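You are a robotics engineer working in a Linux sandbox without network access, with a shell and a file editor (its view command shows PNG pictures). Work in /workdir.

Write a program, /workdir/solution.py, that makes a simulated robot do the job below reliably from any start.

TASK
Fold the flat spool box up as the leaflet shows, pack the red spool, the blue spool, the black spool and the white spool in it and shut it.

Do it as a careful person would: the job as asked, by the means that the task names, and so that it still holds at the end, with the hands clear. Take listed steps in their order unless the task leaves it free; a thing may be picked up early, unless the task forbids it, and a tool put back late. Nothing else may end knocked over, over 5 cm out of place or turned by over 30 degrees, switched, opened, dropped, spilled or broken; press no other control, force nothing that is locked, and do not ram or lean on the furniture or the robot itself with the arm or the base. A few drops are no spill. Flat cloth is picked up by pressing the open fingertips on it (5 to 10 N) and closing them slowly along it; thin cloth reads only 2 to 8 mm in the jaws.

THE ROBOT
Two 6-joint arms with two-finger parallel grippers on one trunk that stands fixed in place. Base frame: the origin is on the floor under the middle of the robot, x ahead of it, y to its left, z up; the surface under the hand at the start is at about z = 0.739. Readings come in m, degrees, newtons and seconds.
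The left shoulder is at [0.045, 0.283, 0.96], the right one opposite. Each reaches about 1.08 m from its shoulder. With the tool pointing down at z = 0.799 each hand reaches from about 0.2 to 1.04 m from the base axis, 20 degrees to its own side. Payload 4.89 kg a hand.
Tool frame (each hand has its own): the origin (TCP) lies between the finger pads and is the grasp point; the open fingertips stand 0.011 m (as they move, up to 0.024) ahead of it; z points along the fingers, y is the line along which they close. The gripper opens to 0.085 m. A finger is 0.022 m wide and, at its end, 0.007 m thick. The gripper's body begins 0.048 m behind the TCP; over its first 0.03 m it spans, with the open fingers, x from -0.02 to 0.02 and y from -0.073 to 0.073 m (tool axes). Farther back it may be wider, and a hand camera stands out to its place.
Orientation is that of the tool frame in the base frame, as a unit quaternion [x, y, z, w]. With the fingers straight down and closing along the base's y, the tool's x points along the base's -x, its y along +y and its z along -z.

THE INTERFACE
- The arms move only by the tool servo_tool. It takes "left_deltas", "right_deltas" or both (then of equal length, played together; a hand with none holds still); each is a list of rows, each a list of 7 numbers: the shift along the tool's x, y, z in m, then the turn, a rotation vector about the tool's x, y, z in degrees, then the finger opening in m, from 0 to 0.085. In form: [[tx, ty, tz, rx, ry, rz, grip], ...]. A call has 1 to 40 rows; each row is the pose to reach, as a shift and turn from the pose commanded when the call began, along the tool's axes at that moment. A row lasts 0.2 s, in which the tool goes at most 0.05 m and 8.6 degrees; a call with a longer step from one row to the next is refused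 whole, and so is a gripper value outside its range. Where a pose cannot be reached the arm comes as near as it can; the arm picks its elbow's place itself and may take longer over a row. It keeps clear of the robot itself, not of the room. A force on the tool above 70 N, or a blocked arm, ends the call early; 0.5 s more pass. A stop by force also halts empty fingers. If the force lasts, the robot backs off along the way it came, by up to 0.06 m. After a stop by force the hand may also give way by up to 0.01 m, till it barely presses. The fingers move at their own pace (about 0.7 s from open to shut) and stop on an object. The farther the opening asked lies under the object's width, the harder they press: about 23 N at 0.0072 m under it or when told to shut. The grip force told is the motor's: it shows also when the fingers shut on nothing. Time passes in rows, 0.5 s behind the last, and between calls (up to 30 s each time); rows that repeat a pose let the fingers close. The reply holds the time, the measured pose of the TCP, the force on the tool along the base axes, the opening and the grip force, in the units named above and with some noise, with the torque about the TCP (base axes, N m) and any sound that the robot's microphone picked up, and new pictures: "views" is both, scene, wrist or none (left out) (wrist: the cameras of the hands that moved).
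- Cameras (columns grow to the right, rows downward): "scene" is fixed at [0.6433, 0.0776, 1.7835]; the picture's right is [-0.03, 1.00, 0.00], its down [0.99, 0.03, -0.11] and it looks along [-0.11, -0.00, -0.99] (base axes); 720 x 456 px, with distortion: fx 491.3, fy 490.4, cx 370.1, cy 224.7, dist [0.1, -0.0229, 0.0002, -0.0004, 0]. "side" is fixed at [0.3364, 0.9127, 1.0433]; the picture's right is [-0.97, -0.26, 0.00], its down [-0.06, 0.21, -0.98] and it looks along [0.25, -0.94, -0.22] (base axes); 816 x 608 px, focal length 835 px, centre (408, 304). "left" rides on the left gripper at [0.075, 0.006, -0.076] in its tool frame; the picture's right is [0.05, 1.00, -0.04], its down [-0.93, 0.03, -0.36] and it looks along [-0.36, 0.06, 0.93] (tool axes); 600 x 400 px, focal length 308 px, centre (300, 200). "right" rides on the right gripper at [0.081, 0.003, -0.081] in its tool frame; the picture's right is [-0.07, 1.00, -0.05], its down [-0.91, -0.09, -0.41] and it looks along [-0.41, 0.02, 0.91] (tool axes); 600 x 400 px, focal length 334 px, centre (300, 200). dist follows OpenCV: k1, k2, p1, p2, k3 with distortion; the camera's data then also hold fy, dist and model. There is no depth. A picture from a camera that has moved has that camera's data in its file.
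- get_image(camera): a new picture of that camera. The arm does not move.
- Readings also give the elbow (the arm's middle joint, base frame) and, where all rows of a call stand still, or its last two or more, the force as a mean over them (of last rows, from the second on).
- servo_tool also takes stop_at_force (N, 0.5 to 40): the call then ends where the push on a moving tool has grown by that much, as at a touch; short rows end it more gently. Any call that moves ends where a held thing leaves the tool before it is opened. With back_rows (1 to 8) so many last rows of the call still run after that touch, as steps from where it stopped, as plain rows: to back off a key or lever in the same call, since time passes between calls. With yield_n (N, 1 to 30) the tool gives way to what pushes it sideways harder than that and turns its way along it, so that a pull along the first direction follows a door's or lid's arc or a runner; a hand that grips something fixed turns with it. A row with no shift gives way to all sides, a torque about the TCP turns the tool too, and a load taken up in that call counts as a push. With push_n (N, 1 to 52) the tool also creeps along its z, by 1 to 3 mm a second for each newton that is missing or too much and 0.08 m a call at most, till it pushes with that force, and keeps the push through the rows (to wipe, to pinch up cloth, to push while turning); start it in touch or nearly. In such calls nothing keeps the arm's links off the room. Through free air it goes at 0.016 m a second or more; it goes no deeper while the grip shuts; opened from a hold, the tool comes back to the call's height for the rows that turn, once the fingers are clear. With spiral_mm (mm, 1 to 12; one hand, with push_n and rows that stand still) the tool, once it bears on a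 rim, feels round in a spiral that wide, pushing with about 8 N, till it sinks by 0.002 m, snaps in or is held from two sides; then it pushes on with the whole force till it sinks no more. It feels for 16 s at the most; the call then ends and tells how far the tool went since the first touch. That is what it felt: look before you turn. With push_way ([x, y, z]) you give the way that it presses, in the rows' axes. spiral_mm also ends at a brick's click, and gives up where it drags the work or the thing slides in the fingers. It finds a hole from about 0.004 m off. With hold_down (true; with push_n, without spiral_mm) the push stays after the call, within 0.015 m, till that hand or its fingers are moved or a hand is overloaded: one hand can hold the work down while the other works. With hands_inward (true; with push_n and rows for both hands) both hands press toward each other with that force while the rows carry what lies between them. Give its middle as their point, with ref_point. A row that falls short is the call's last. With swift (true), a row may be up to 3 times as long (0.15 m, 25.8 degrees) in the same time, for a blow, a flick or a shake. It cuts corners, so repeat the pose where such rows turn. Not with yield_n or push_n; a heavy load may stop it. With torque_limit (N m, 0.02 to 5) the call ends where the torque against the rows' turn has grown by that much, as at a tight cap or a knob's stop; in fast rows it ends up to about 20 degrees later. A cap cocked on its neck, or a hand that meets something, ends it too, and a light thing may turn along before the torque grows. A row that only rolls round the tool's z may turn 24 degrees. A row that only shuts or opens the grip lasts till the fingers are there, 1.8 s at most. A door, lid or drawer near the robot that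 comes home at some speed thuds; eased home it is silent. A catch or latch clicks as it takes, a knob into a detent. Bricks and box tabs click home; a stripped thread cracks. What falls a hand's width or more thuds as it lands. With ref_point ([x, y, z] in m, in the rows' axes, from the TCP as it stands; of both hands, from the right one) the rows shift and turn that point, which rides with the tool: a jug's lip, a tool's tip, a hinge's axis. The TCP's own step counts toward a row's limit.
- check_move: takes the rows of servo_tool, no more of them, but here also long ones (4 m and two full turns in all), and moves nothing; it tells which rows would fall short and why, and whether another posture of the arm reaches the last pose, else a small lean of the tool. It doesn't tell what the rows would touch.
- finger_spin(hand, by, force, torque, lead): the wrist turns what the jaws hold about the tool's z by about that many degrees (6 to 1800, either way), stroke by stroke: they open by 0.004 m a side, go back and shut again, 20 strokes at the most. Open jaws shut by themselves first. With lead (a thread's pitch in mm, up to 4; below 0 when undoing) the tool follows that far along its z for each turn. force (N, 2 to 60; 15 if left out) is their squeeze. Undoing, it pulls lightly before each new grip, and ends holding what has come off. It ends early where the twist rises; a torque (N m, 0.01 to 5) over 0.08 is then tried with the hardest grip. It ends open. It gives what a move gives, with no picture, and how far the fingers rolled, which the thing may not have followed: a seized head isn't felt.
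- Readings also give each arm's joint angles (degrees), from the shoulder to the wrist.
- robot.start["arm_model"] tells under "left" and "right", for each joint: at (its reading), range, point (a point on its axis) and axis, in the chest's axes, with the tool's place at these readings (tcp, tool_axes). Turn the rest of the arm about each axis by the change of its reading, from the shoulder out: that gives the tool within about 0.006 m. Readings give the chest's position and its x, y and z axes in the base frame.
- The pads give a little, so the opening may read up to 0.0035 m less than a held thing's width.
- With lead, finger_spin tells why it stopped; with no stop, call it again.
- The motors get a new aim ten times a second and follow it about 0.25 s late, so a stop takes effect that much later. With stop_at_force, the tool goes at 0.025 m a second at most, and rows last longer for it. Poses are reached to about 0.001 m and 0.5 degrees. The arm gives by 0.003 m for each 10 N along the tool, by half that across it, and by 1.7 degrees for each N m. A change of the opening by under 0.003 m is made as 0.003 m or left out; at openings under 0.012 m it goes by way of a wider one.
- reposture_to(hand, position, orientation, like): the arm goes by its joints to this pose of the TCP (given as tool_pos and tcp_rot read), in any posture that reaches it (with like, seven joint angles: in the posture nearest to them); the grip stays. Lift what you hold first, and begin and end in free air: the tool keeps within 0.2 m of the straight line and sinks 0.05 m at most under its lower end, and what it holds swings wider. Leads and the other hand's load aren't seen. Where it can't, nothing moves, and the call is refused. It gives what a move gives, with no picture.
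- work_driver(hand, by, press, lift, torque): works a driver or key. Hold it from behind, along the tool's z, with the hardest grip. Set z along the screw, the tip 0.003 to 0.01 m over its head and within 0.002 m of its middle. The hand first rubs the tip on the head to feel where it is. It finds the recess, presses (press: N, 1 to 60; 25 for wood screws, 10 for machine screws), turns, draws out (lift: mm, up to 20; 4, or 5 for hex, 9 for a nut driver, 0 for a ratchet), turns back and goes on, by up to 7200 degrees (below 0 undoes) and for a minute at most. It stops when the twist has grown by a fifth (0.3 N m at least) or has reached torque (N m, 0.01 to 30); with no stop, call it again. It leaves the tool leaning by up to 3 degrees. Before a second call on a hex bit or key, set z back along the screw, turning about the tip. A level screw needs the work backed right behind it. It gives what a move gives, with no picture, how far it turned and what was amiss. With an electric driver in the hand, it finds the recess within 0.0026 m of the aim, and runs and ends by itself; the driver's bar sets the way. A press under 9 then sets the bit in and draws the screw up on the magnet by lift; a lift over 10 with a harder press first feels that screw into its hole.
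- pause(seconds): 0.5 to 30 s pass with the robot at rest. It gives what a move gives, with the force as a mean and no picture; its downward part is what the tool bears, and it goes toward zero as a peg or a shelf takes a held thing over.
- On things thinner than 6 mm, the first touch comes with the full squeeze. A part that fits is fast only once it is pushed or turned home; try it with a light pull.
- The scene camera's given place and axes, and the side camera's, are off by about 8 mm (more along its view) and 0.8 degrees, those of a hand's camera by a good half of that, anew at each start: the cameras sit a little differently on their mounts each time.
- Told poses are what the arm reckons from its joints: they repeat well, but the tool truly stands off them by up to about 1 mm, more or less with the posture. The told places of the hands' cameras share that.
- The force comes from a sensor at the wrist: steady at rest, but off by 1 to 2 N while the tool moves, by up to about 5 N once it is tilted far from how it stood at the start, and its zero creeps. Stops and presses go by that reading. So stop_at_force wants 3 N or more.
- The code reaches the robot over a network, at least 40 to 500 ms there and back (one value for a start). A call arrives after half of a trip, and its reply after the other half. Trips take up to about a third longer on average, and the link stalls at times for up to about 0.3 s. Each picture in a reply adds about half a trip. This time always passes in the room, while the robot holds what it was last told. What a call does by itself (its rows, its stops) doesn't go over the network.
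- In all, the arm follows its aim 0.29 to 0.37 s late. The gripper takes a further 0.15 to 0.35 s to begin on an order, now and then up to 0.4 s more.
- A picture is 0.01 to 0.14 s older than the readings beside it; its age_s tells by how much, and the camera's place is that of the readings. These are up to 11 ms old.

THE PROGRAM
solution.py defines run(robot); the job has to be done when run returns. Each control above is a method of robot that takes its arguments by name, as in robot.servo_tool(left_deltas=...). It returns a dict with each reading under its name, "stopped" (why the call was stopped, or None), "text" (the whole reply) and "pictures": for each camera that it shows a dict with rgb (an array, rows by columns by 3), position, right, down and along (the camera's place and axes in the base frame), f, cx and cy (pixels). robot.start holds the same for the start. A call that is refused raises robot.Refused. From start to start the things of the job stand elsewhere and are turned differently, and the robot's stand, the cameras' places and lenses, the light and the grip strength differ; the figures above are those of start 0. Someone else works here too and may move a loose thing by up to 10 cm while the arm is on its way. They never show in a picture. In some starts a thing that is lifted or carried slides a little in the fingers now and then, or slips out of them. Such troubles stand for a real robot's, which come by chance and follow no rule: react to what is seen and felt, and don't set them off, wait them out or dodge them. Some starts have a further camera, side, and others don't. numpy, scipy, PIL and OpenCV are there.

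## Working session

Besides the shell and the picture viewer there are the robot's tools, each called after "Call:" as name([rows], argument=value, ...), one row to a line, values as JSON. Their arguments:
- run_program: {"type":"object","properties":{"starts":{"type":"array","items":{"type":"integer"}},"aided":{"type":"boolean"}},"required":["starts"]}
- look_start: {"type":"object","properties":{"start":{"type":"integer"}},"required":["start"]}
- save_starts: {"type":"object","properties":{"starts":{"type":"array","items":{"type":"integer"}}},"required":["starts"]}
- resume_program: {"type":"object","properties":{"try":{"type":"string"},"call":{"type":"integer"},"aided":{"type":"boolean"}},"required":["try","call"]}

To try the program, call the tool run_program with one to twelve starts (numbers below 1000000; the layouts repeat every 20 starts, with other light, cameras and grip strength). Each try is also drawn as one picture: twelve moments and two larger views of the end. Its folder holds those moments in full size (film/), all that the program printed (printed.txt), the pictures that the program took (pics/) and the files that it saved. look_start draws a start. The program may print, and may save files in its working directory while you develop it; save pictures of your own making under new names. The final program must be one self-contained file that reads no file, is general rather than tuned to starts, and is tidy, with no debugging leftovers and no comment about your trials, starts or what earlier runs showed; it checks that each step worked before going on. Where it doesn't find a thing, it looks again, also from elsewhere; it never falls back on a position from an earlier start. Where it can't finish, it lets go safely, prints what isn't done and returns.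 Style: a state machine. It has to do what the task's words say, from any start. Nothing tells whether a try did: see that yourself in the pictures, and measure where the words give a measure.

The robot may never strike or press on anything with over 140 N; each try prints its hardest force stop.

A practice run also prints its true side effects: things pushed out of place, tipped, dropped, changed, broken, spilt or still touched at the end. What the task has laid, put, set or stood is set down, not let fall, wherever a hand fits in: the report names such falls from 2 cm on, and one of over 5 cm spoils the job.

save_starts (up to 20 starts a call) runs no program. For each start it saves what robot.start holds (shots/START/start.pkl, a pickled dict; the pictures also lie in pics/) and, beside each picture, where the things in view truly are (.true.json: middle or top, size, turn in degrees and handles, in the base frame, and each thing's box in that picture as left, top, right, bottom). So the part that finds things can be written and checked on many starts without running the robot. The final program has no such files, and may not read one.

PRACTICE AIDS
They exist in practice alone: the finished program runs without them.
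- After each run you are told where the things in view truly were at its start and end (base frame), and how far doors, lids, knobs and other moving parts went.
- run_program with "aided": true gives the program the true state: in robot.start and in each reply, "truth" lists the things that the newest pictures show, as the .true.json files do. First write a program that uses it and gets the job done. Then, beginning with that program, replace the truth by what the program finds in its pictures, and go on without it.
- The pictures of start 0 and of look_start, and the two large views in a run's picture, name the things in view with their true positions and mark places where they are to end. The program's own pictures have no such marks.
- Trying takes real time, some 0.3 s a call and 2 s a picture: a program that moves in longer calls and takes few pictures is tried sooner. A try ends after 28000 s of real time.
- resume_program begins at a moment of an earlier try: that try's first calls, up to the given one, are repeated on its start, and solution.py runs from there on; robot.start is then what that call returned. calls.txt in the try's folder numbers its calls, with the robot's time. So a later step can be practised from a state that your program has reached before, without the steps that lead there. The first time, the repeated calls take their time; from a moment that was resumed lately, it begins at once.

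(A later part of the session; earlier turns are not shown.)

```bash
cd /workdir && python3 - <<'E'
import cv2,numpy as np,glob
tiles=[]
for d in sorted(glob.glob('runs/04[57]_start1*')):
    best=None
    for f in sorted(glob.glob(d+'/film/*.*'))+sorted(glob.glob(d+'/pics/*.png'))[:14]:
        im=cv2.imread(f)
        if im is None: continue
        h=cv2.cvtColor(im,cv2.COLOR_BGR2HSV); g=cv2.cvtColor(im,cv2.COLOR_BGR2GRAY).astype(float)
        m=((h[...,1]<50)&(h[...,2]>135)).astype(np.uint8)
        m=cv2.morphologyEx(m,cv2.MORPH_CLOSE,np.ones((5,5)))
        cs,hi=cv2.findContours(m,cv2.RETR_CCOMP,cv2.CHAIN_APPROX_SIMPLE)
        for i,c in enumerate(cs):
            holes=sum(1 for j in range(len(cs)) if hi[0][j][3]==i and cv2.contourArea(cs[j])>150)
            if holes>=7:
                sc=min(holes,11)*1e5+cv2.contourArea(c)
                if best is None or sc>best[0]:
                    pts=np.vstack([cs[j] for j in range(len(cs)) if hi[0][j][3]==i and cv2.contourArea(cs[j])>150]); x,y,w,hh=cv2.boundingRect(pts)
                    best=(sc,im[max(y-15,0):y+hh+5,max(x-15,0):x+w+5],d[-3:])
    if best: tiles.append(best)
print(len(tiles))
tiles=sorted(tiles,key=lambda t:-t[0])[:9]
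ims=[cv2.putText(cv2.resize(t[1],(500,380),interpolation=cv2.INTER_CUBIC),str(t[2]),(5,20),0,.7,(0,0,255),2) for t in tiles]
cv2.imwrite('/workdir/dev/m0.png',np.vstack([np.hstack(ims[i:i+3]) for i in range(0,len(ims)-2,3)]))
E
```

```text
21
```

View /workdir/dev/m0.png

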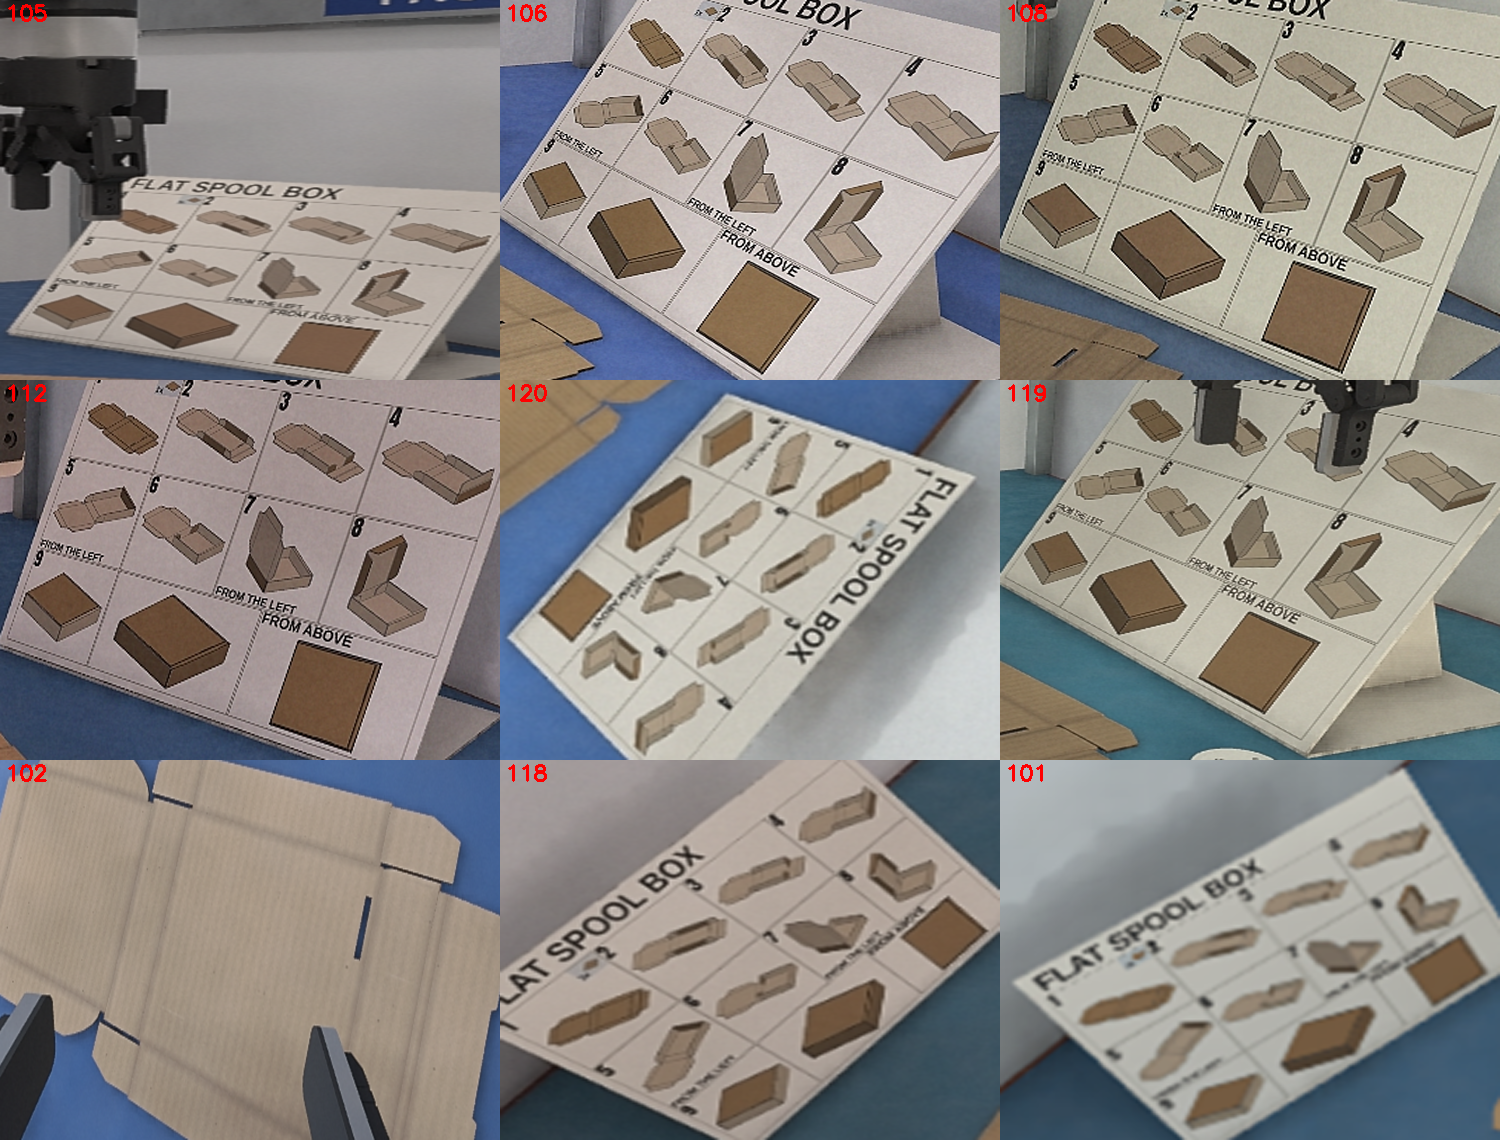

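Call:
run_program(starts=[221,222,223,224,225,226,227,228,229,235])

```text
start 221: the program ran to its end; ended at 796 s after 330 calls; force stops 0; side effects: none; picture: runs/062_start221/film.png
truly, at the start (base frame, m): flat spool box middle [0.712, -0.035, 0.746], turned 22.0 degrees; red spool middle [0.678, -0.382, 0.756], turned 11.0 degrees; flat spool box inside top [0.711, -0.034, 0.748], turned 22.0 degrees; blue spool middle [0.66, 0.407, 0.756], turned -33.0 degrees; black spool middle [0.85, 0.394, 0.756], turned 96.0 degrees; white spool middle [0.915, -0.216, 0.756], turned -173.0 degrees; flat spool box lid flap middle [0.6, 0.247, 0.746], turned to 0.0 degrees (shut 90.0, open 0.0); flat spool box lid middle [0.636, 0.158, 0.746], turned to 0.0 degrees (shut 90.0, open 0.0); flat spool box left lid wing middle [0.549, 0.126, 0.746], turned to 0.0 degrees (shut 90.0, open 0.0); flat spool box right lid wing middle [0.72, 0.194, 0.746], turned to 0.0 degrees (shut 90.0, open 0.0); flat spool box back wall middle [0.673, 0.064, 0.746], turned to -0.0 degrees (shut 90.0, open 0.0); flat spool box left back ear middle [0.579, 0.026, 0.746], turned to 0.0 degrees (shut 90.0, open 0.0); flat spool box right back ear middle [0.767, 0.1, 0.746], turned to 0.0 degrees (shut 90.0, open 0.0); flat spool box left side middle [0.618, -0.072, 0.746], turned to 0.0 degrees (shut 90.0, open 0.0); flat spool box left front ear middle [0.658, -0.172, 0.746], turned to 0.0 degrees (shut 90.0, open 0.0); flat spool box front wall middle [0.751, -0.134, 0.746], turned to -0.0 degrees (shut 90.0, open 0.0)
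truly, at the end (base frame, m): flat spool box middle [0.697, -0.07, 0.746], turned -1.0 degrees; red spool middle [0.665, -0.033, 0.759], turned -35.0 degrees; flat spool box inside top [0.697, -0.068, 0.748], turned -1.0 degrees; blue spool middle [0.736, -0.031, 0.759], turned 10.0 degrees; black spool middle [0.663, -0.101, 0.759], turned 139.0 degrees; white spool middle [0.732, -0.106, 0.759], turned 141.0 degrees
truly, parts that move: flat spool box lid flap turns from 90 (shut) to 0 (open) degrees: 0 at the start, 0 to 152.5 on the way, 90.9 at the end; flat spool box lid turns from 90 (shut) to 0 (open) degrees: 0 at the start, -0.8 to 90.2 on the way, 90.2 at the end; flat spool box left lid wing turns from 90 (shut) to 0 (open) degrees: 0 at the start, 0 to 100 on the way, 86.9 at the end; flat spool box right lid wing turns from 90 (shut) to 0 (open) degrees: 0 at the start, 0 to 99.5 on the way, 86.9 at the end; flat spool box back wall turns from 90 (shut) to 0 (open) degrees: -0 at the start, -0 to 90.6 on the way, 90.6 at the end; flat spool box left back ear turns from 90 (shut) to 0 (open) degrees: 0 at the start, -27.9 to 143.4 on the way, 90 at the end; flat spool box right back ear turns from 90 (shut) to 0 (open) degrees: 0 at the start, -23.8 to 142.9 on the way, 90 at the end; flat spool box left side turns from 90 (shut) to 0 (open) degrees: 0 at the start, 0 to 146.2 on the way, 88.9 at the end
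The box is folded, packed and shut.

start 222: the program ran to its end; ended at 842 s after 328 calls; force stops 0; side effects: none; picture: runs/062_start222/film.png
truly, at the start (base frame, m): flat spool box middle [0.637, 0.029, 0.749], turned 168.0 degrees; red spool middle [0.757, -0.225, 0.76], turned 15.0 degrees; flat spool box inside top [0.637, 0.027, 0.75], turned 168.0 degrees; blue spool middle [0.772, -0.397, 0.76], turned -24.0 degrees; black spool middle [0.494, 0.359, 0.76], turned -44.0 degrees; white spool middle [0.647, 0.305, 0.76], turned 11.0 degrees; flat spool box lid flap middle [0.576, -0.268, 0.749], turned to 0.0 degrees (shut 90.0, open 0.0); flat spool box left lid wing middle [0.685, -0.195, 0.749], turned to 0.0 degrees (shut 90.0, open 0.0); flat spool box lid middle [0.595, -0.174, 0.749], turned to 0.0 degrees (shut 90.0, open 0.0); flat spool box left back ear middle [0.715, -0.095, 0.749], turned to 0.0 degrees (shut 90.0, open 0.0); flat spool box right lid wing middle [0.505, -0.158, 0.749], turned to 0.0 degrees (shut 90.0, open 0.0); flat spool box back wall middle [0.616, -0.075, 0.749], turned to -0.0 degrees (shut 90.0, open 0.0); flat spool box right front ear middle [0.56, 0.155, 0.749], turned to 0.0 degrees (shut 90.0, open 0.0); flat spool box inner wall middle [0.668, 0.178, 0.749], turned to 0.0 degrees (shut 90.0, open 0.0); flat spool box wall top middle [0.664, 0.156, 0.749], turned to 0.0 degrees (shut 90.0, open 0.0); flat spool box front wall middle [0.659, 0.133, 0.749], turned to -0.0 degrees (shut 90.0, open 0.0)
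truly, at the end (base frame, m): flat spool box middle [0.624, 0.069, 0.749], turned -179.0 degrees; red spool middle [0.587, 0.11, 0.763], turned 67.0 degrees; flat spool box inside top [0.624, 0.067, 0.75], turned -179.0 degrees; blue spool middle [0.588, 0.033, 0.763], turned 23.0 degrees; black spool middle [0.661, 0.033, 0.763], turned -87.0 degrees; white spool middle [0.659, 0.104, 0.763], turned 57.0 degrees
truly, parts that move: flat spool box lid flap turns from 90 (shut) to 0 (open) degrees: 0 at the start, 0 to 158.3 on the way, 94.4 at the end; flat spool box left lid wing turns from 90 (shut) to 0 (open) degrees: 0 at the start, 0 to 100.2 on the way, 86.9 at the end; flat spool box lid turns from 90 (shut) to 0 (open) degrees: 0 at the start, 0 to 90.2 on the way, 90.2 at the end; flat spool box left back ear turns from 90 (shut) to 0 (open) degrees: 0 at the start, -25.4 to 142.9 on the way, 90 at the end; flat spool box right lid wing turns from 90 (shut) to 0 (open) degrees: 0 at the start, 0 to 99.5 on the way, 86.9 at the end; flat spool box back wall turns from 90 (shut) to 0 (open) degrees: -0 at the start, -0.1 to 90.6 on the way, 90.6 at the end; flat spool box right front ear turns from 90 (shut) to 0 (open) degrees: 0 at the start, -32.4 to 142.7 on the way, 89.5 at the end; flat spool box inner wall turns from 90 (shut) to 0 (open) degrees: 0 at the start, 0 to 108.6 on the way, 89.9 at the end
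The red spool slipped out of the fingers.
The box is folded, packed and shut.

start 223: the program ran to its end; ended at 898 s after 326 calls; force stops 0; side effects: none; picture: runs/062_start223/film.png
truly, at the start (base frame, m): flat spool box middle [0.53, 0.004, 0.737], turned 15.0 degrees; red spool middle [0.594, 0.386, 0.748], turned 104.0 degrees; flat spool box inside top [0.529, 0.006, 0.738], turned 15.0 degrees; blue spool middle [0.809, -0.15, 0.748], turned 151.0 degrees; black spool middle [0.681, -0.221, 0.748], turned 6.0 degrees; white spool middle [0.702, 0.457, 0.748], turned 113.0 degrees; flat spool box inner wall middle [0.568, -0.143, 0.737], turned to 0.0 degrees (shut 90.0, open 0.0); flat spool box wall top middle [0.563, -0.121, 0.737], turned to 0.0 degrees (shut 90.0, open 0.0); flat spool box front wall middle [0.557, -0.099, 0.737], turned to -0.0 degrees (shut 90.0, open 0.0); flat spool box left front ear middle [0.46, -0.126, 0.737], turned to 0.0 degrees (shut 90.0, open 0.0); flat spool box right lid wing middle [0.565, 0.23, 0.737], turned to 0.0 degrees (shut 90.0, open 0.0); flat spool box lid flap middle [0.452, 0.298, 0.737], turned to 0.0 degrees (shut 90.0, open 0.0); flat spool box right front ear middle [0.655, -0.074, 0.737], turned to 0.0 degrees (shut 90.0, open 0.0); flat spool box left side middle [0.432, -0.022, 0.737], turned to 0.0 degrees (shut 90.0, open 0.0); leaflet middle [0.897, 0.17, 0.868], turned -77.0 degrees; flat spool box lid middle [0.477, 0.204, 0.737], turned to 0.0 degrees (shut 90.0, open 0.0)
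truly, at the end (base frame, m): flat spool box middle [0.627, -0.069, 0.737], turned -1.0 degrees; red spool middle [0.594, -0.034, 0.751], turned 28.0 degrees; flat spool box inside top [0.627, -0.067, 0.738], turned -1.0 degrees; blue spool middle [0.662, -0.033, 0.751], turned -165.0 degrees; black spool middle [0.595, -0.099, 0.751], turned 50.0 degrees; white spool middle [0.663, -0.104, 0.751], turned 96.0 degrees
truly, parts that move: flat spool box inner wall turns from 90 (shut) to 0 (open) degrees: 0 at the start, 0 to 101 on the way, 88.7 at the end; flat spool box wall top turns from 90 (shut) to 0 (open) degrees: 0 at the start, 0 to 98.3 on the way, 90.2 at the end; flat spool box front wall turns from 90 (shut) to 0 (open) degrees: -0 at the start, -0 to 90.7 on the way, 89.2 at the end; flat spool box left front ear turns from 90 (shut) to 0 (open) degrees: 0 at the start, -27.9 to 143.2 on the way, 89.5 at the end; flat spool box right lid wing turns from 90 (shut) to 0 (open) degrees: 0 at the start, 0 to 99.6 on the way, 86.9 at the end; flat spool box lid flap turns from 90 (shut) to 0 (open) degrees: 0 at the start, 0 to 157.1 on the way, 93.8 at the end; flat spool box right front ear turns from 90 (shut) to 0 (open) degrees: 0 at the start, -27.8 to 140.8 on the way, 89.5 at the end; flat spool box left side turns from 90 (shut) to 0 (open) degrees: 0 at the start, 0 to 146.4 on the way, 88.9 at the end
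The box is folded, packed and shut.

start 224: the program ran to its end; ended at 849 s after 373 calls; force stops 0; side effects: none; picture: runs/062_start224/film.png
truly, at the start (base frame, m): flat spool box middle [0.733, 0.007, 0.736], turned 148.0 degrees; red spool middle [0.822, -0.252, 0.747], turned 25.0 degrees; flat spool box inside top [0.732, 0.005, 0.737], turned 148.0 degrees; blue spool middle [0.687, 0.267, 0.747], turned 88.0 degrees; black spool middle [0.71, -0.35, 0.747], turned 42.0 degrees; white spool middle [0.846, 0.189, 0.747], turned 62.0 degrees; flat spool box lid flap middle [0.574, -0.252, 0.736], turned to 0.0 degrees (shut 90.0, open 0.0); flat spool box lid middle [0.624, -0.17, 0.736], turned to 0.0 degrees (shut 90.0, open 0.0); flat spool box left lid wing middle [0.701, -0.22, 0.736], turned to 0.0 degrees (shut 90.0, open 0.0); flat spool box right lid wing middle [0.545, -0.124, 0.736], turned to 0.0 degrees (shut 90.0, open 0.0); flat spool box right front ear middle [0.703, 0.151, 0.736], turned to 0.0 degrees (shut 90.0, open 0.0); flat spool box back wall middle [0.677, -0.084, 0.736], turned to -0.0 degrees (shut 90.0, open 0.0); flat spool box left back ear middle [0.763, -0.136, 0.736], turned to 0.0 degrees (shut 90.0, open 0.0); flat spool box right side middle [0.647, 0.06, 0.736], turned to 0.0 degrees (shut 90.0, open 0.0); flat spool box right back ear middle [0.592, -0.03, 0.736], turned to 0.0 degrees (shut 90.0, open 0.0); flat spool box inner wall middle [0.812, 0.136, 0.736], turned to 0.0 degrees (shut 90.0, open 0.0)
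truly, at the end (base frame, m): flat spool box middle [0.708, 0.07, 0.736], turned -179.0 degrees; red spool middle [0.676, 0.033, 0.75], turned 71.0 degrees; flat spool box inside top [0.708, 0.068, 0.737], turned -179.0 degrees; blue spool middle [0.744, 0.035, 0.75], turned 42.0 degrees; black spool middle [0.673, 0.102, 0.75], turned -3.0 degrees; white spool middle [0.742, 0.104, 0.75], turned -141.0 degrees
truly, parts that move: flat spool box lid flap turns from 90 (shut) to 0 (open) degrees: 0 at the start, 0 to 154.3 on the way, 91.8 at the end; flat spool box lid turns from 90 (shut) to 0 (open) degrees: 0 at the start, -0.1 to 90.5 on the way, 90.5 at the end; flat spool box left lid wing turns from 90 (shut) to 0 (open) degrees: 0 at the start, -0.1 to 99.4 on the way, 86.9 at the end; flat spool box right lid wing turns from 90 (shut) to 0 (open) degrees: 0 at the start, -0.1 to 99.6 on the way, 86.9 at the end; flat spool box right front ear turns from 90 (shut) to 0 (open) degrees: 0 at the start, -28.2 to 143.1 on the way, 89.5 at the end; flat spool box back wall turns from 90 (shut) to 0 (open) degrees: -0 at the start, -0.3 to 90.6 on the way, 90.6 at the end; flat spool box left back ear turns from 90 (shut) to 0 (open) degrees: 0 at the start, -25.3 to 141.9 on the way, 90 at the end; flat spool box right side turns from 90 (shut) to 0 (open) degrees: 0 at the start, 0 to 146.4 on the way, 89 at the end
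The blue spool slipped out of the fingers.
The white spool slipped out of the fingers.
The box is folded, packed and shut.

start 225: the program ran to its end; ended at 957 s after 365 calls; force stops 0; side effects: none; picture: runs/062_start225/film.png
truly, at the start (base frame, m): flat spool box middle [0.621, 0.051, 0.744], turned 52.0 degrees; red spool middle [0.614, -0.256, 0.754], turned -16.0 degrees; flat spool box inside top [0.619, 0.052, 0.745], turned 52.0 degrees; blue spool middle [0.558, 0.622, 0.754], turned 150.0 degrees; black spool middle [0.706, -0.259, 0.754], turned -30.0 degrees; white spool middle [0.499, 0.484, 0.754], turned 103.0 degrees; flat spool box left side middle [0.559, -0.029, 0.744], turned to 0.0 degrees (shut 90.0, open 0.0); flat spool box left front ear middle [0.644, -0.094, 0.744], turned to 0.0 degrees (shut 90.0, open 0.0); flat spool box right lid wing middle [0.511, 0.252, 0.744], turned to 0.0 degrees (shut 90.0, open 0.0); flat spool box left back ear middle [0.476, 0.036, 0.744], turned to 0.0 degrees (shut 90.0, open 0.0); flat spool box front wall middle [0.705, -0.014, 0.744], turned to -0.0 degrees (shut 90.0, open 0.0); flat spool box wall top middle [0.723, -0.028, 0.744], turned to 0.0 degrees (shut 90.0, open 0.0); flat spool box inner wall middle [0.741, -0.041, 0.744], turned to 0.0 degrees (shut 90.0, open 0.0); flat spool box right back ear middle [0.599, 0.196, 0.744], turned to 0.0 degrees (shut 90.0, open 0.0); flat spool box back wall middle [0.537, 0.116, 0.744], turned to -0.0 degrees (shut 90.0, open 0.0); flat spool box lid flap middle [0.38, 0.237, 0.744], turned to 0.0 degrees (shut 90.0, open 0.0)
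truly, at the end (base frame, m): flat spool box middle [0.626, -0.07, 0.744], turned -1.0 degrees; red spool middle [0.592, -0.033, 0.757], turned -63.0 degrees; flat spool box inside top [0.627, -0.068, 0.745], turned -1.0 degrees; blue spool middle [0.662, -0.033, 0.757], turned -167.0 degrees; black spool middle [0.592, -0.102, 0.757], turned 14.0 degrees; white spool middle [0.662, -0.104, 0.757], turned 59.0 degrees
truly, parts that move: flat spool box left side turns from 90 (shut) to 0 (open) degrees: 0 at the start, 0 to 149.5 on the way, 89.8 at the end; flat spool box left front ear turns from 90 (shut) to 0 (open) degrees: 0 at the start, -41.2 to 141.9 on the way, 89.5 at the end; flat spool box right lid wing turns from 90 (shut) to 0 (open) degrees: 0 at the start, 0 to 99.4 on the way, 86.9 at the end; flat spool box left back ear turns from 90 (shut) to 0 (open) degrees: 0 at the start, -41.1 to 145.8 on the way, 90 at the end; flat spool box front wall turns from 90 (shut) to 0 (open) degrees: -0 at the start, -0 to 90.5 on the way, 89.2 at the end; flat spool box wall top turns from 90 (shut) to 0 (open) degrees: 0 at the start, 0 to 98.4 on the way, 88.9 at the end; flat spool box inner wall turns from 90 (shut) to 0 (open) degrees: 0 at the start, 0 to 106.8 on the way, 90.1 at the end; flat spool box right back ear turns from 90 (shut) to 0 (open) degrees: 0 at the start, -23.1 to 144.7 on the way, 90 at the end
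The blue spool slipped out of the fingers.
The box is folded, packed and shut.

start 226: the program ran to its end; ended at 854 s after 328 calls; force stops 0; side effects: none; picture: runs/062_start226/film.png
truly, at the start (base frame, m): flat spool box middle [0.648, 0.012, 0.736], turned 11.0 degrees; red spool middle [0.862, 0.397, 0.747], turned 154.0 degrees; flat spool box inside top [0.648, 0.014, 0.737], turned 11.0 degrees; blue spool middle [0.805, -0.314, 0.747], turned -171.0 degrees; black spool middle [0.733, 0.516, 0.747], turned -47.0 degrees; white spool middle [0.655, -0.246, 0.747], turned 128.0 degrees; flat spool box right lid wing middle [0.7, 0.235, 0.736], turned to 0.0 degrees (shut 90.0, open 0.0); flat spool box lid flap middle [0.592, 0.311, 0.736], turned to 0.0 degrees (shut 90.0, open 0.0); flat spool box lid middle [0.61, 0.216, 0.736], turned to 0.0 degrees (shut 90.0, open 0.0); flat spool box right back ear middle [0.728, 0.134, 0.736], turned to 0.0 degrees (shut 90.0, open 0.0); flat spool box back wall middle [0.628, 0.117, 0.736], turned to -0.0 degrees (shut 90.0, open 0.0); flat spool box left lid wing middle [0.519, 0.202, 0.736], turned to 0.0 degrees (shut 90.0, open 0.0); flat spool box left front ear middle [0.568, -0.112, 0.736], turned to 0.0 degrees (shut 90.0, open 0.0); flat spool box inner wall middle [0.676, -0.137, 0.736], turned to 0.0 degrees (shut 90.0, open 0.0); flat spool box wall top middle [0.671, -0.115, 0.736], turned to 0.0 degrees (shut 90.0, open 0.0); flat spool box right side middle [0.747, 0.031, 0.736], turned to 0.0 degrees (shut 90.0, open 0.0)
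truly, at the end (base frame, m): flat spool box middle [0.636, -0.07, 0.736], turned -1.0 degrees; red spool middle [0.603, -0.032, 0.75], turned 109.0 degrees; flat spool box inside top [0.636, -0.068, 0.737], turned -1.0 degrees; blue spool middle [0.673, -0.034, 0.75], turned -127.0 degrees; black spool middle [0.603, -0.103, 0.75], turned -3.0 degrees; white spool middle [0.673, -0.104, 0.75], turned 81.0 degrees
truly, parts that move: flat spool box right lid wing turns from 90 (shut) to 0 (open) degrees: 0 at the start, 0 to 99.4 on the way, 86.9 at the end; flat spool box lid flap turns from 90 (shut) to 0 (open) degrees: 0 at the start, 0 to 154.7 on the way, 92.4 at the end; flat spool box lid turns from 90 (shut) to 0 (open) degrees: 0 at the start, 0 to 90.4 on the way, 90.4 at the end; flat spool box right back ear turns from 90 (shut) to 0 (open) degrees: 0 at the start, -26.4 to 142.6 on the way, 90 at the end; flat spool box back wall turns from 90 (shut) to 0 (open) degrees: -0 at the start, -0 to 90.6 on the way, 90.6 at the end; flat spool box left lid wing turns from 90 (shut) to 0 (open) degrees: 0 at the start, 0 to 99.7 on the way, 86.9 at the end; flat spool box left front ear turns from 90 (shut) to 0 (open) degrees: 0 at the start, -38.7 to 142.9 on the way, 89.5 at the end; flat spool box inner wall turns from 90 (shut) to 0 (open) degrees: 0 at the start, 0 to 109 on the way, 89.2 at the end
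The box is folded, packed and shut.

start 227: the program ran to its end; ended at 934 s after 347 calls; force stops 0; side effects: none; picture: runs/062_start227/film.png
truly, at the start (base frame, m): flat spool box middle [0.677, -0.178, 0.733], turned 112.0 degrees; red spool middle [0.758, -0.368, 0.744], turned -72.0 degrees; flat spool box inside top [0.675, -0.178, 0.735], turned 112.0 degrees; blue spool middle [0.685, 0.172, 0.744], turned 78.0 degrees; black spool middle [0.638, -0.552, 0.744], turned 132.0 degrees; white spool middle [0.566, 0.15, 0.744], turned -107.0 degrees; flat spool box left lid wing middle [0.516, -0.341, 0.733], turned to 0.0 degrees (shut 90.0, open 0.0); flat spool box left back ear middle [0.617, -0.311, 0.733], turned to 0.0 degrees (shut 90.0, open 0.0); flat spool box lid middle [0.485, -0.255, 0.733], turned to -0.0 degrees (shut 90.0, open 0.0); flat spool box back wall middle [0.578, -0.217, 0.733], turned to -0.0 degrees (shut 90.0, open 0.0); flat spool box lid flap middle [0.395, -0.291, 0.733], turned to -0.0 degrees (shut 90.0, open 0.0); flat spool box left side middle [0.715, -0.272, 0.733], turned to -0.0 degrees (shut 90.0, open 0.0); flat spool box right lid wing middle [0.448, -0.171, 0.733], turned to 0.0 degrees (shut 90.0, open 0.0); flat spool box right back ear middle [0.541, -0.124, 0.733], turned to 0.0 degrees (shut 90.0, open 0.0); flat spool box right side middle [0.639, -0.084, 0.733], turned to 0.0 degrees (shut 90.0, open 0.0); flat spool box left front ear middle [0.814, -0.231, 0.733], turned to -0.0 degrees (shut 90.0, open 0.0)
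truly, at the end (base frame, m): flat spool box middle [0.676, 0.071, 0.733], turned -179.0 degrees; red spool middle [0.643, 0.033, 0.747], turned -26.0 degrees; flat spool box inside top [0.676, 0.069, 0.735], turned -179.0 degrees; blue spool middle [0.713, 0.035, 0.747], turned 39.0 degrees; black spool middle [0.641, 0.104, 0.747], turned 87.0 degrees; white spool middle [0.71, 0.104, 0.747], turned -61.0 degrees
truly, parts that move: flat spool box left lid wing turns from 90 (shut) to 0 (open) degrees: 0 at the start, 0 to 99.5 on the way, 86.9 at the end; flat spool box left back ear turns from 90 (shut) to 0 (open) degrees: 0 at the start, -26.4 to 141.7 on the way, 90 at the end; flat spool box lid turns from 90 (shut) to 0 (open) degrees: -0 at the start, -0 to 90.2 on the way, 90.2 at the end; flat spool box back wall turns from 90 (shut) to 0 (open) degrees: -0 at the start, -0.6 to 90.6 on the way, 90.6 at the end; flat spool box lid flap turns from 90 (shut) to 0 (open) degrees: -0 at the start, -0 to 156.6 on the way, 93.4 at the end; flat spool box left side turns from 90 (shut) to 0 (open) degrees: -0 at the start, -0 to 145.4 on the way, 88.9 at the end; flat spool box right lid wing turns from 90 (shut) to 0 (open) degrees: 0 at the start, 0 to 100 on the way, 86.9 at the end; flat spool box right back ear turns from 90 (shut) to 0 (open) degrees: 0 at the start, -35.4 to 144.6 on the way, 90 at the end
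The box is folded, packed and shut.

start 228: the program ran to its end; ended at 885 s after 317 calls; force stops 0; side effects: none; picture: runs/062_start228/film.png
truly, at the start (base frame, m): flat spool box middle [0.665, -0.031, 0.733], turned 36.0 degrees; red spool middle [0.662, -0.301, 0.744], turned 128.0 degrees; flat spool box inside top [0.664, -0.029, 0.735], turned 36.0 degrees; blue spool middle [0.778, -0.37, 0.744], turned 89.0 degrees; black spool middle [0.573, 0.493, 0.744], turned 43.0 degrees; white spool middle [0.518, 0.33, 0.744], turned -134.0 degrees; flat spool box right lid wing middle [0.617, 0.193, 0.733], turned to 0.0 degrees (shut 90.0, open 0.0); flat spool box lid middle [0.544, 0.138, 0.733], turned to 0.0 degrees (shut 90.0, open 0.0); flat spool box lid flap middle [0.487, 0.216, 0.733], turned to 0.0 degrees (shut 90.0, open 0.0); flat spool box right back ear middle [0.685, 0.114, 0.733], turned to 0.0 degrees (shut 90.0, open 0.0); flat spool box back wall middle [0.603, 0.056, 0.733], turned to -0.0 degrees (shut 90.0, open 0.0); flat spool box left lid wing middle [0.468, 0.086, 0.733], turned to 0.0 degrees (shut 90.0, open 0.0); flat spool box left back ear middle [0.521, -0.004, 0.733], turned to 0.0 degrees (shut 90.0, open 0.0); flat spool box left front ear middle [0.646, -0.177, 0.733], turned to 0.0 degrees (shut 90.0, open 0.0); flat spool box left side middle [0.583, -0.09, 0.733], turned to 0.0 degrees (shut 90.0, open 0.0); flat spool box right side middle [0.747, 0.028, 0.733], turned to 0.0 degrees (shut 90.0, open 0.0)
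truly, at the end (base frame, m): flat spool box middle [0.625, -0.071, 0.733], turned -1.0 degrees; red spool middle [0.592, -0.034, 0.747], turned 81.0 degrees; flat spool box inside top [0.625, -0.07, 0.735], turned -1.0 degrees; blue spool middle [0.661, -0.035, 0.747], turned 133.0 degrees; black spool middle [0.588, -0.104, 0.747], turned 87.0 degrees; white spool middle [0.66, -0.105, 0.747], turned -179.0 degrees
truly, parts that move: flat spool box right lid wing turns from 90 (shut) to 0 (open) degrees: 0 at the start, 0 to 99.7 on the way, 86.9 at the end; flat spool box lid turns from 90 (shut) to 0 (open) degrees: 0 at the start, 0 to 90.1 on the way, 90.1 at the end; flat spool box lid flap turns from 90 (shut) to 0 (open) degrees: 0 at the start, 0 to 152.1 on the way, 90.6 at the end; flat spool box right back ear turns from 90 (shut) to 0 (open) degrees: 0 at the start, -22.1 to 142 on the way, 90 at the end; flat spool box back wall turns from 90 (shut) to 0 (open) degrees: -0 at the start, -0 to 90.6 on the way, 90.6 at the end; flat spool box left lid wing turns from 90 (shut) to 0 (open) degrees: 0 at the start, 0 to 99.6 on the way, 87.1 at the end; flat spool box left back ear turns from 90 (shut) to 0 (open) degrees: 0 at the start, -45.9 to 144.3 on the way, 90 at the end; flat spool box left front ear turns from 90 (shut) to 0 (open) degrees: 0 at the start, -45.9 to 142.8 on the way, 89.5 at the end
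The box is folded, packed and shut.

start 229: the program ran to its end; ended at 858 s after 344 calls; force stops 0; side effects: none; picture: runs/062_start229/film.png
truly, at the start (base frame, m): flat spool box middle [0.564, -0.079, 0.744], turned 9.0 degrees; red spool middle [0.506, 0.275, 0.755], turned 18.0 degrees; flat spool box inside top [0.564, -0.077, 0.746], turned 9.0 degrees; blue spool middle [0.5, -0.298, 0.755], turned -93.0 degrees; black spool middle [0.634, 0.337, 0.755], turned -100.0 degrees; white spool middle [0.605, -0.322, 0.755], turned -64.0 degrees; flat spool box right lid wing middle [0.621, 0.143, 0.744], turned to 0.0 degrees (shut 90.0, open 0.0); flat spool box lid flap middle [0.516, 0.221, 0.744], turned to 0.0 degrees (shut 90.0, open 0.0); flat spool box lid middle [0.531, 0.126, 0.744], turned to 0.0 degrees (shut 90.0, open 0.0); flat spool box inner wall middle [0.589, -0.229, 0.744], turned to 0.0 degrees (shut 90.0, open 0.0); flat spool box wall top middle [0.585, -0.206, 0.744], turned to 0.0 degrees (shut 90.0, open 0.0); flat spool box right back ear middle [0.647, 0.041, 0.744], turned to 0.0 degrees (shut 90.0, open 0.0); flat spool box front wall middle [0.582, -0.184, 0.744], turned to -0.0 degrees (shut 90.0, open 0.0); flat spool box right front ear middle [0.681, -0.169, 0.744], turned to 0.0 degrees (shut 90.0, open 0.0); flat spool box left lid wing middle [0.44, 0.113, 0.744], turned to 0.0 degrees (shut 90.0, open 0.0); flat spool box back wall middle [0.547, 0.026, 0.744], turned to -0.0 degrees (shut 90.0, open 0.0)
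truly, at the end (base frame, m): flat spool box middle [0.626, -0.07, 0.744], turned -1.0 degrees; red spool middle [0.592, -0.032, 0.758], turned -27.0 degrees; flat spool box inside top [0.626, -0.068, 0.746], turned -1.0 degrees; blue spool middle [0.662, -0.034, 0.758], turned -49.0 degrees; black spool middle [0.594, -0.1, 0.758], turned -54.0 degrees; white spool middle [0.662, -0.104, 0.758], turned -111.0 degrees
truly, parts that move: flat spool box right lid wing turns from 90 (shut) to 0 (open) degrees: 0 at the start, 0 to 99.5 on the way, 86.9 at the end; flat spool box lid flap turns from 90 (shut) to 0 (open) degrees: 0 at the start, 0 to 154.4 on the way, 92.1 at the end; flat spool box lid turns from 90 (shut) to 0 (open) degrees: 0 at the start, -2.2 to 89.9 on the way, 89.9 at the end; flat spool box inner wall turns from 90 (shut) to 0 (open) degrees: 0 at the start, 0 to 106 on the way, 90.3 at the end; flat spool box wall top turns from 90 (shut) to 0 (open) degrees: 0 at the start, 0 to 98.4 on the way, 88.7 at the end; flat spool box right back ear turns from 90 (shut) to 0 (open) degrees: 0 at the start, -20.2 to 142.2 on the way, 90 at the end; flat spool box front wall turns from 90 (shut) to 0 (open) degrees: -0 at the start, -0 to 90.6 on the way, 89.2 at the end; flat spool box right front ear turns from 90 (shut) to 0 (open) degrees: 0 at the start, -20.2 to 141.7 on the way, 89.5 at the end
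The black spool slipped out of the fingers.
The box is folded, packed and shut.

start 235: the program ran to its end; ended at 831 s after 353 calls; force stops 0; side effects: none; picture: runs/062_start235/film.png
truly, at the start (base frame, m): flat spool box middle [0.71, -0.219, 0.735], turned 6.0 degrees; red spool middle [0.691, 0.228, 0.747], turned -103.0 degrees; flat spool box inside top [0.71, -0.217, 0.737], turned 6.0 degrees; blue spool middle [0.526, -0.356, 0.747], turned 78.0 degrees; black spool middle [0.788, 0.211, 0.747], turned -39.0 degrees; white spool middle [0.727, -0.429, 0.747], turned -117.0 degrees; flat spool box left front ear middle [0.62, -0.336, 0.735], turned to 0.0 degrees (shut 90.0, open 0.0); flat spool box left side middle [0.609, -0.229, 0.735], turned to 0.0 degrees (shut 90.0, open 0.0); flat spool box front wall middle [0.721, -0.324, 0.735], turned to -0.0 degrees (shut 90.0, open 0.0); flat spool box wall top middle [0.723, -0.347, 0.735], turned to 0.0 degrees (shut 90.0, open 0.0); flat spool box inner wall middle [0.725, -0.369, 0.735], turned to 0.0 degrees (shut 90.0, open 0.0); flat spool box left back ear middle [0.599, -0.124, 0.735], turned to 0.0 degrees (shut 90.0, open 0.0); flat spool box right front ear middle [0.821, -0.315, 0.735], turned to 0.0 degrees (shut 90.0, open 0.0); flat spool box left lid wing middle [0.597, -0.019, 0.735], turned to 0.0 degrees (shut 90.0, open 0.0); flat spool box lid flap middle [0.679, 0.084, 0.735], turned to 0.0 degrees (shut 90.0, open 0.0); flat spool box back wall middle [0.699, -0.113, 0.735], turned to -0.0 degrees (shut 90.0, open 0.0)
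truly, at the end (base frame, m): flat spool box middle [0.666, -0.07, 0.735], turned -1.0 degrees; red spool middle [0.634, -0.032, 0.75], turned -148.0 degrees; flat spool box inside top [0.666, -0.068, 0.737], turned -1.0 degrees; blue spool middle [0.702, -0.034, 0.75], turned 123.0 degrees; black spool middle [0.632, -0.103, 0.75], turned 7.0 degrees; white spool middle [0.701, -0.104, 0.75], turned -163.0 degrees
truly, parts that move: flat spool box left front ear turns from 90 (shut) to 0 (open) degrees: 0 at the start, -31.6 to 142.6 on the way, 89.5 at the end; flat spool box left side turns from 90 (shut) to 0 (open) degrees: 0 at the start, 0 to 147.2 on the way, 88.9 at the end; flat spool box front wall turns from 90 (shut) to 0 (open) degrees: -0 at the start, -0 to 90.6 on the way, 89.2 at the end; flat spool box wall top turns from 90 (shut) to 0 (open) degrees: 0 at the start, 0 to 97.9 on the way, 89.3 at the end; flat spool box inner wall turns from 90 (shut) to 0 (open) degrees: 0 at the start, 0 to 109 on the way, 89.6 at the end; flat spool box left back ear turns from 90 (shut) to 0 (open) degrees: 0 at the start, -31.5 to 145.1 on the way, 90 at the end; flat spool box right front ear turns from 90 (shut) to 0 (open) degrees: 0 at the start, -23.2 to 141.5 on the way, 89.5 at the end; flat spool box left lid wing turns from 90 (shut) to 0 (open) degrees: 0 at the start, 0 to 99.7 on the way, 86.9 at the end
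The box is folded, packed and shut.
```

```bash
cd /workdir; python3 - <<'E'
import cv2,numpy as np,glob
T=[]
for d in sorted(glob.glob('runs/062_*')):
    im=cv2.imread(d+'/film.png')[600:,:640]
    T.append(cv2.putText(cv2.resize(im,(400,250)),d[-3:],(5,20),0,.7,(0,0,255),2))
T+=[T[0]*0]*2
cv2.imwrite('dev/m0.png',np.vstack([np.hstack(T[i:i+4]) for i in range(0,12,4)]))
E
```

```text
(no output)
```

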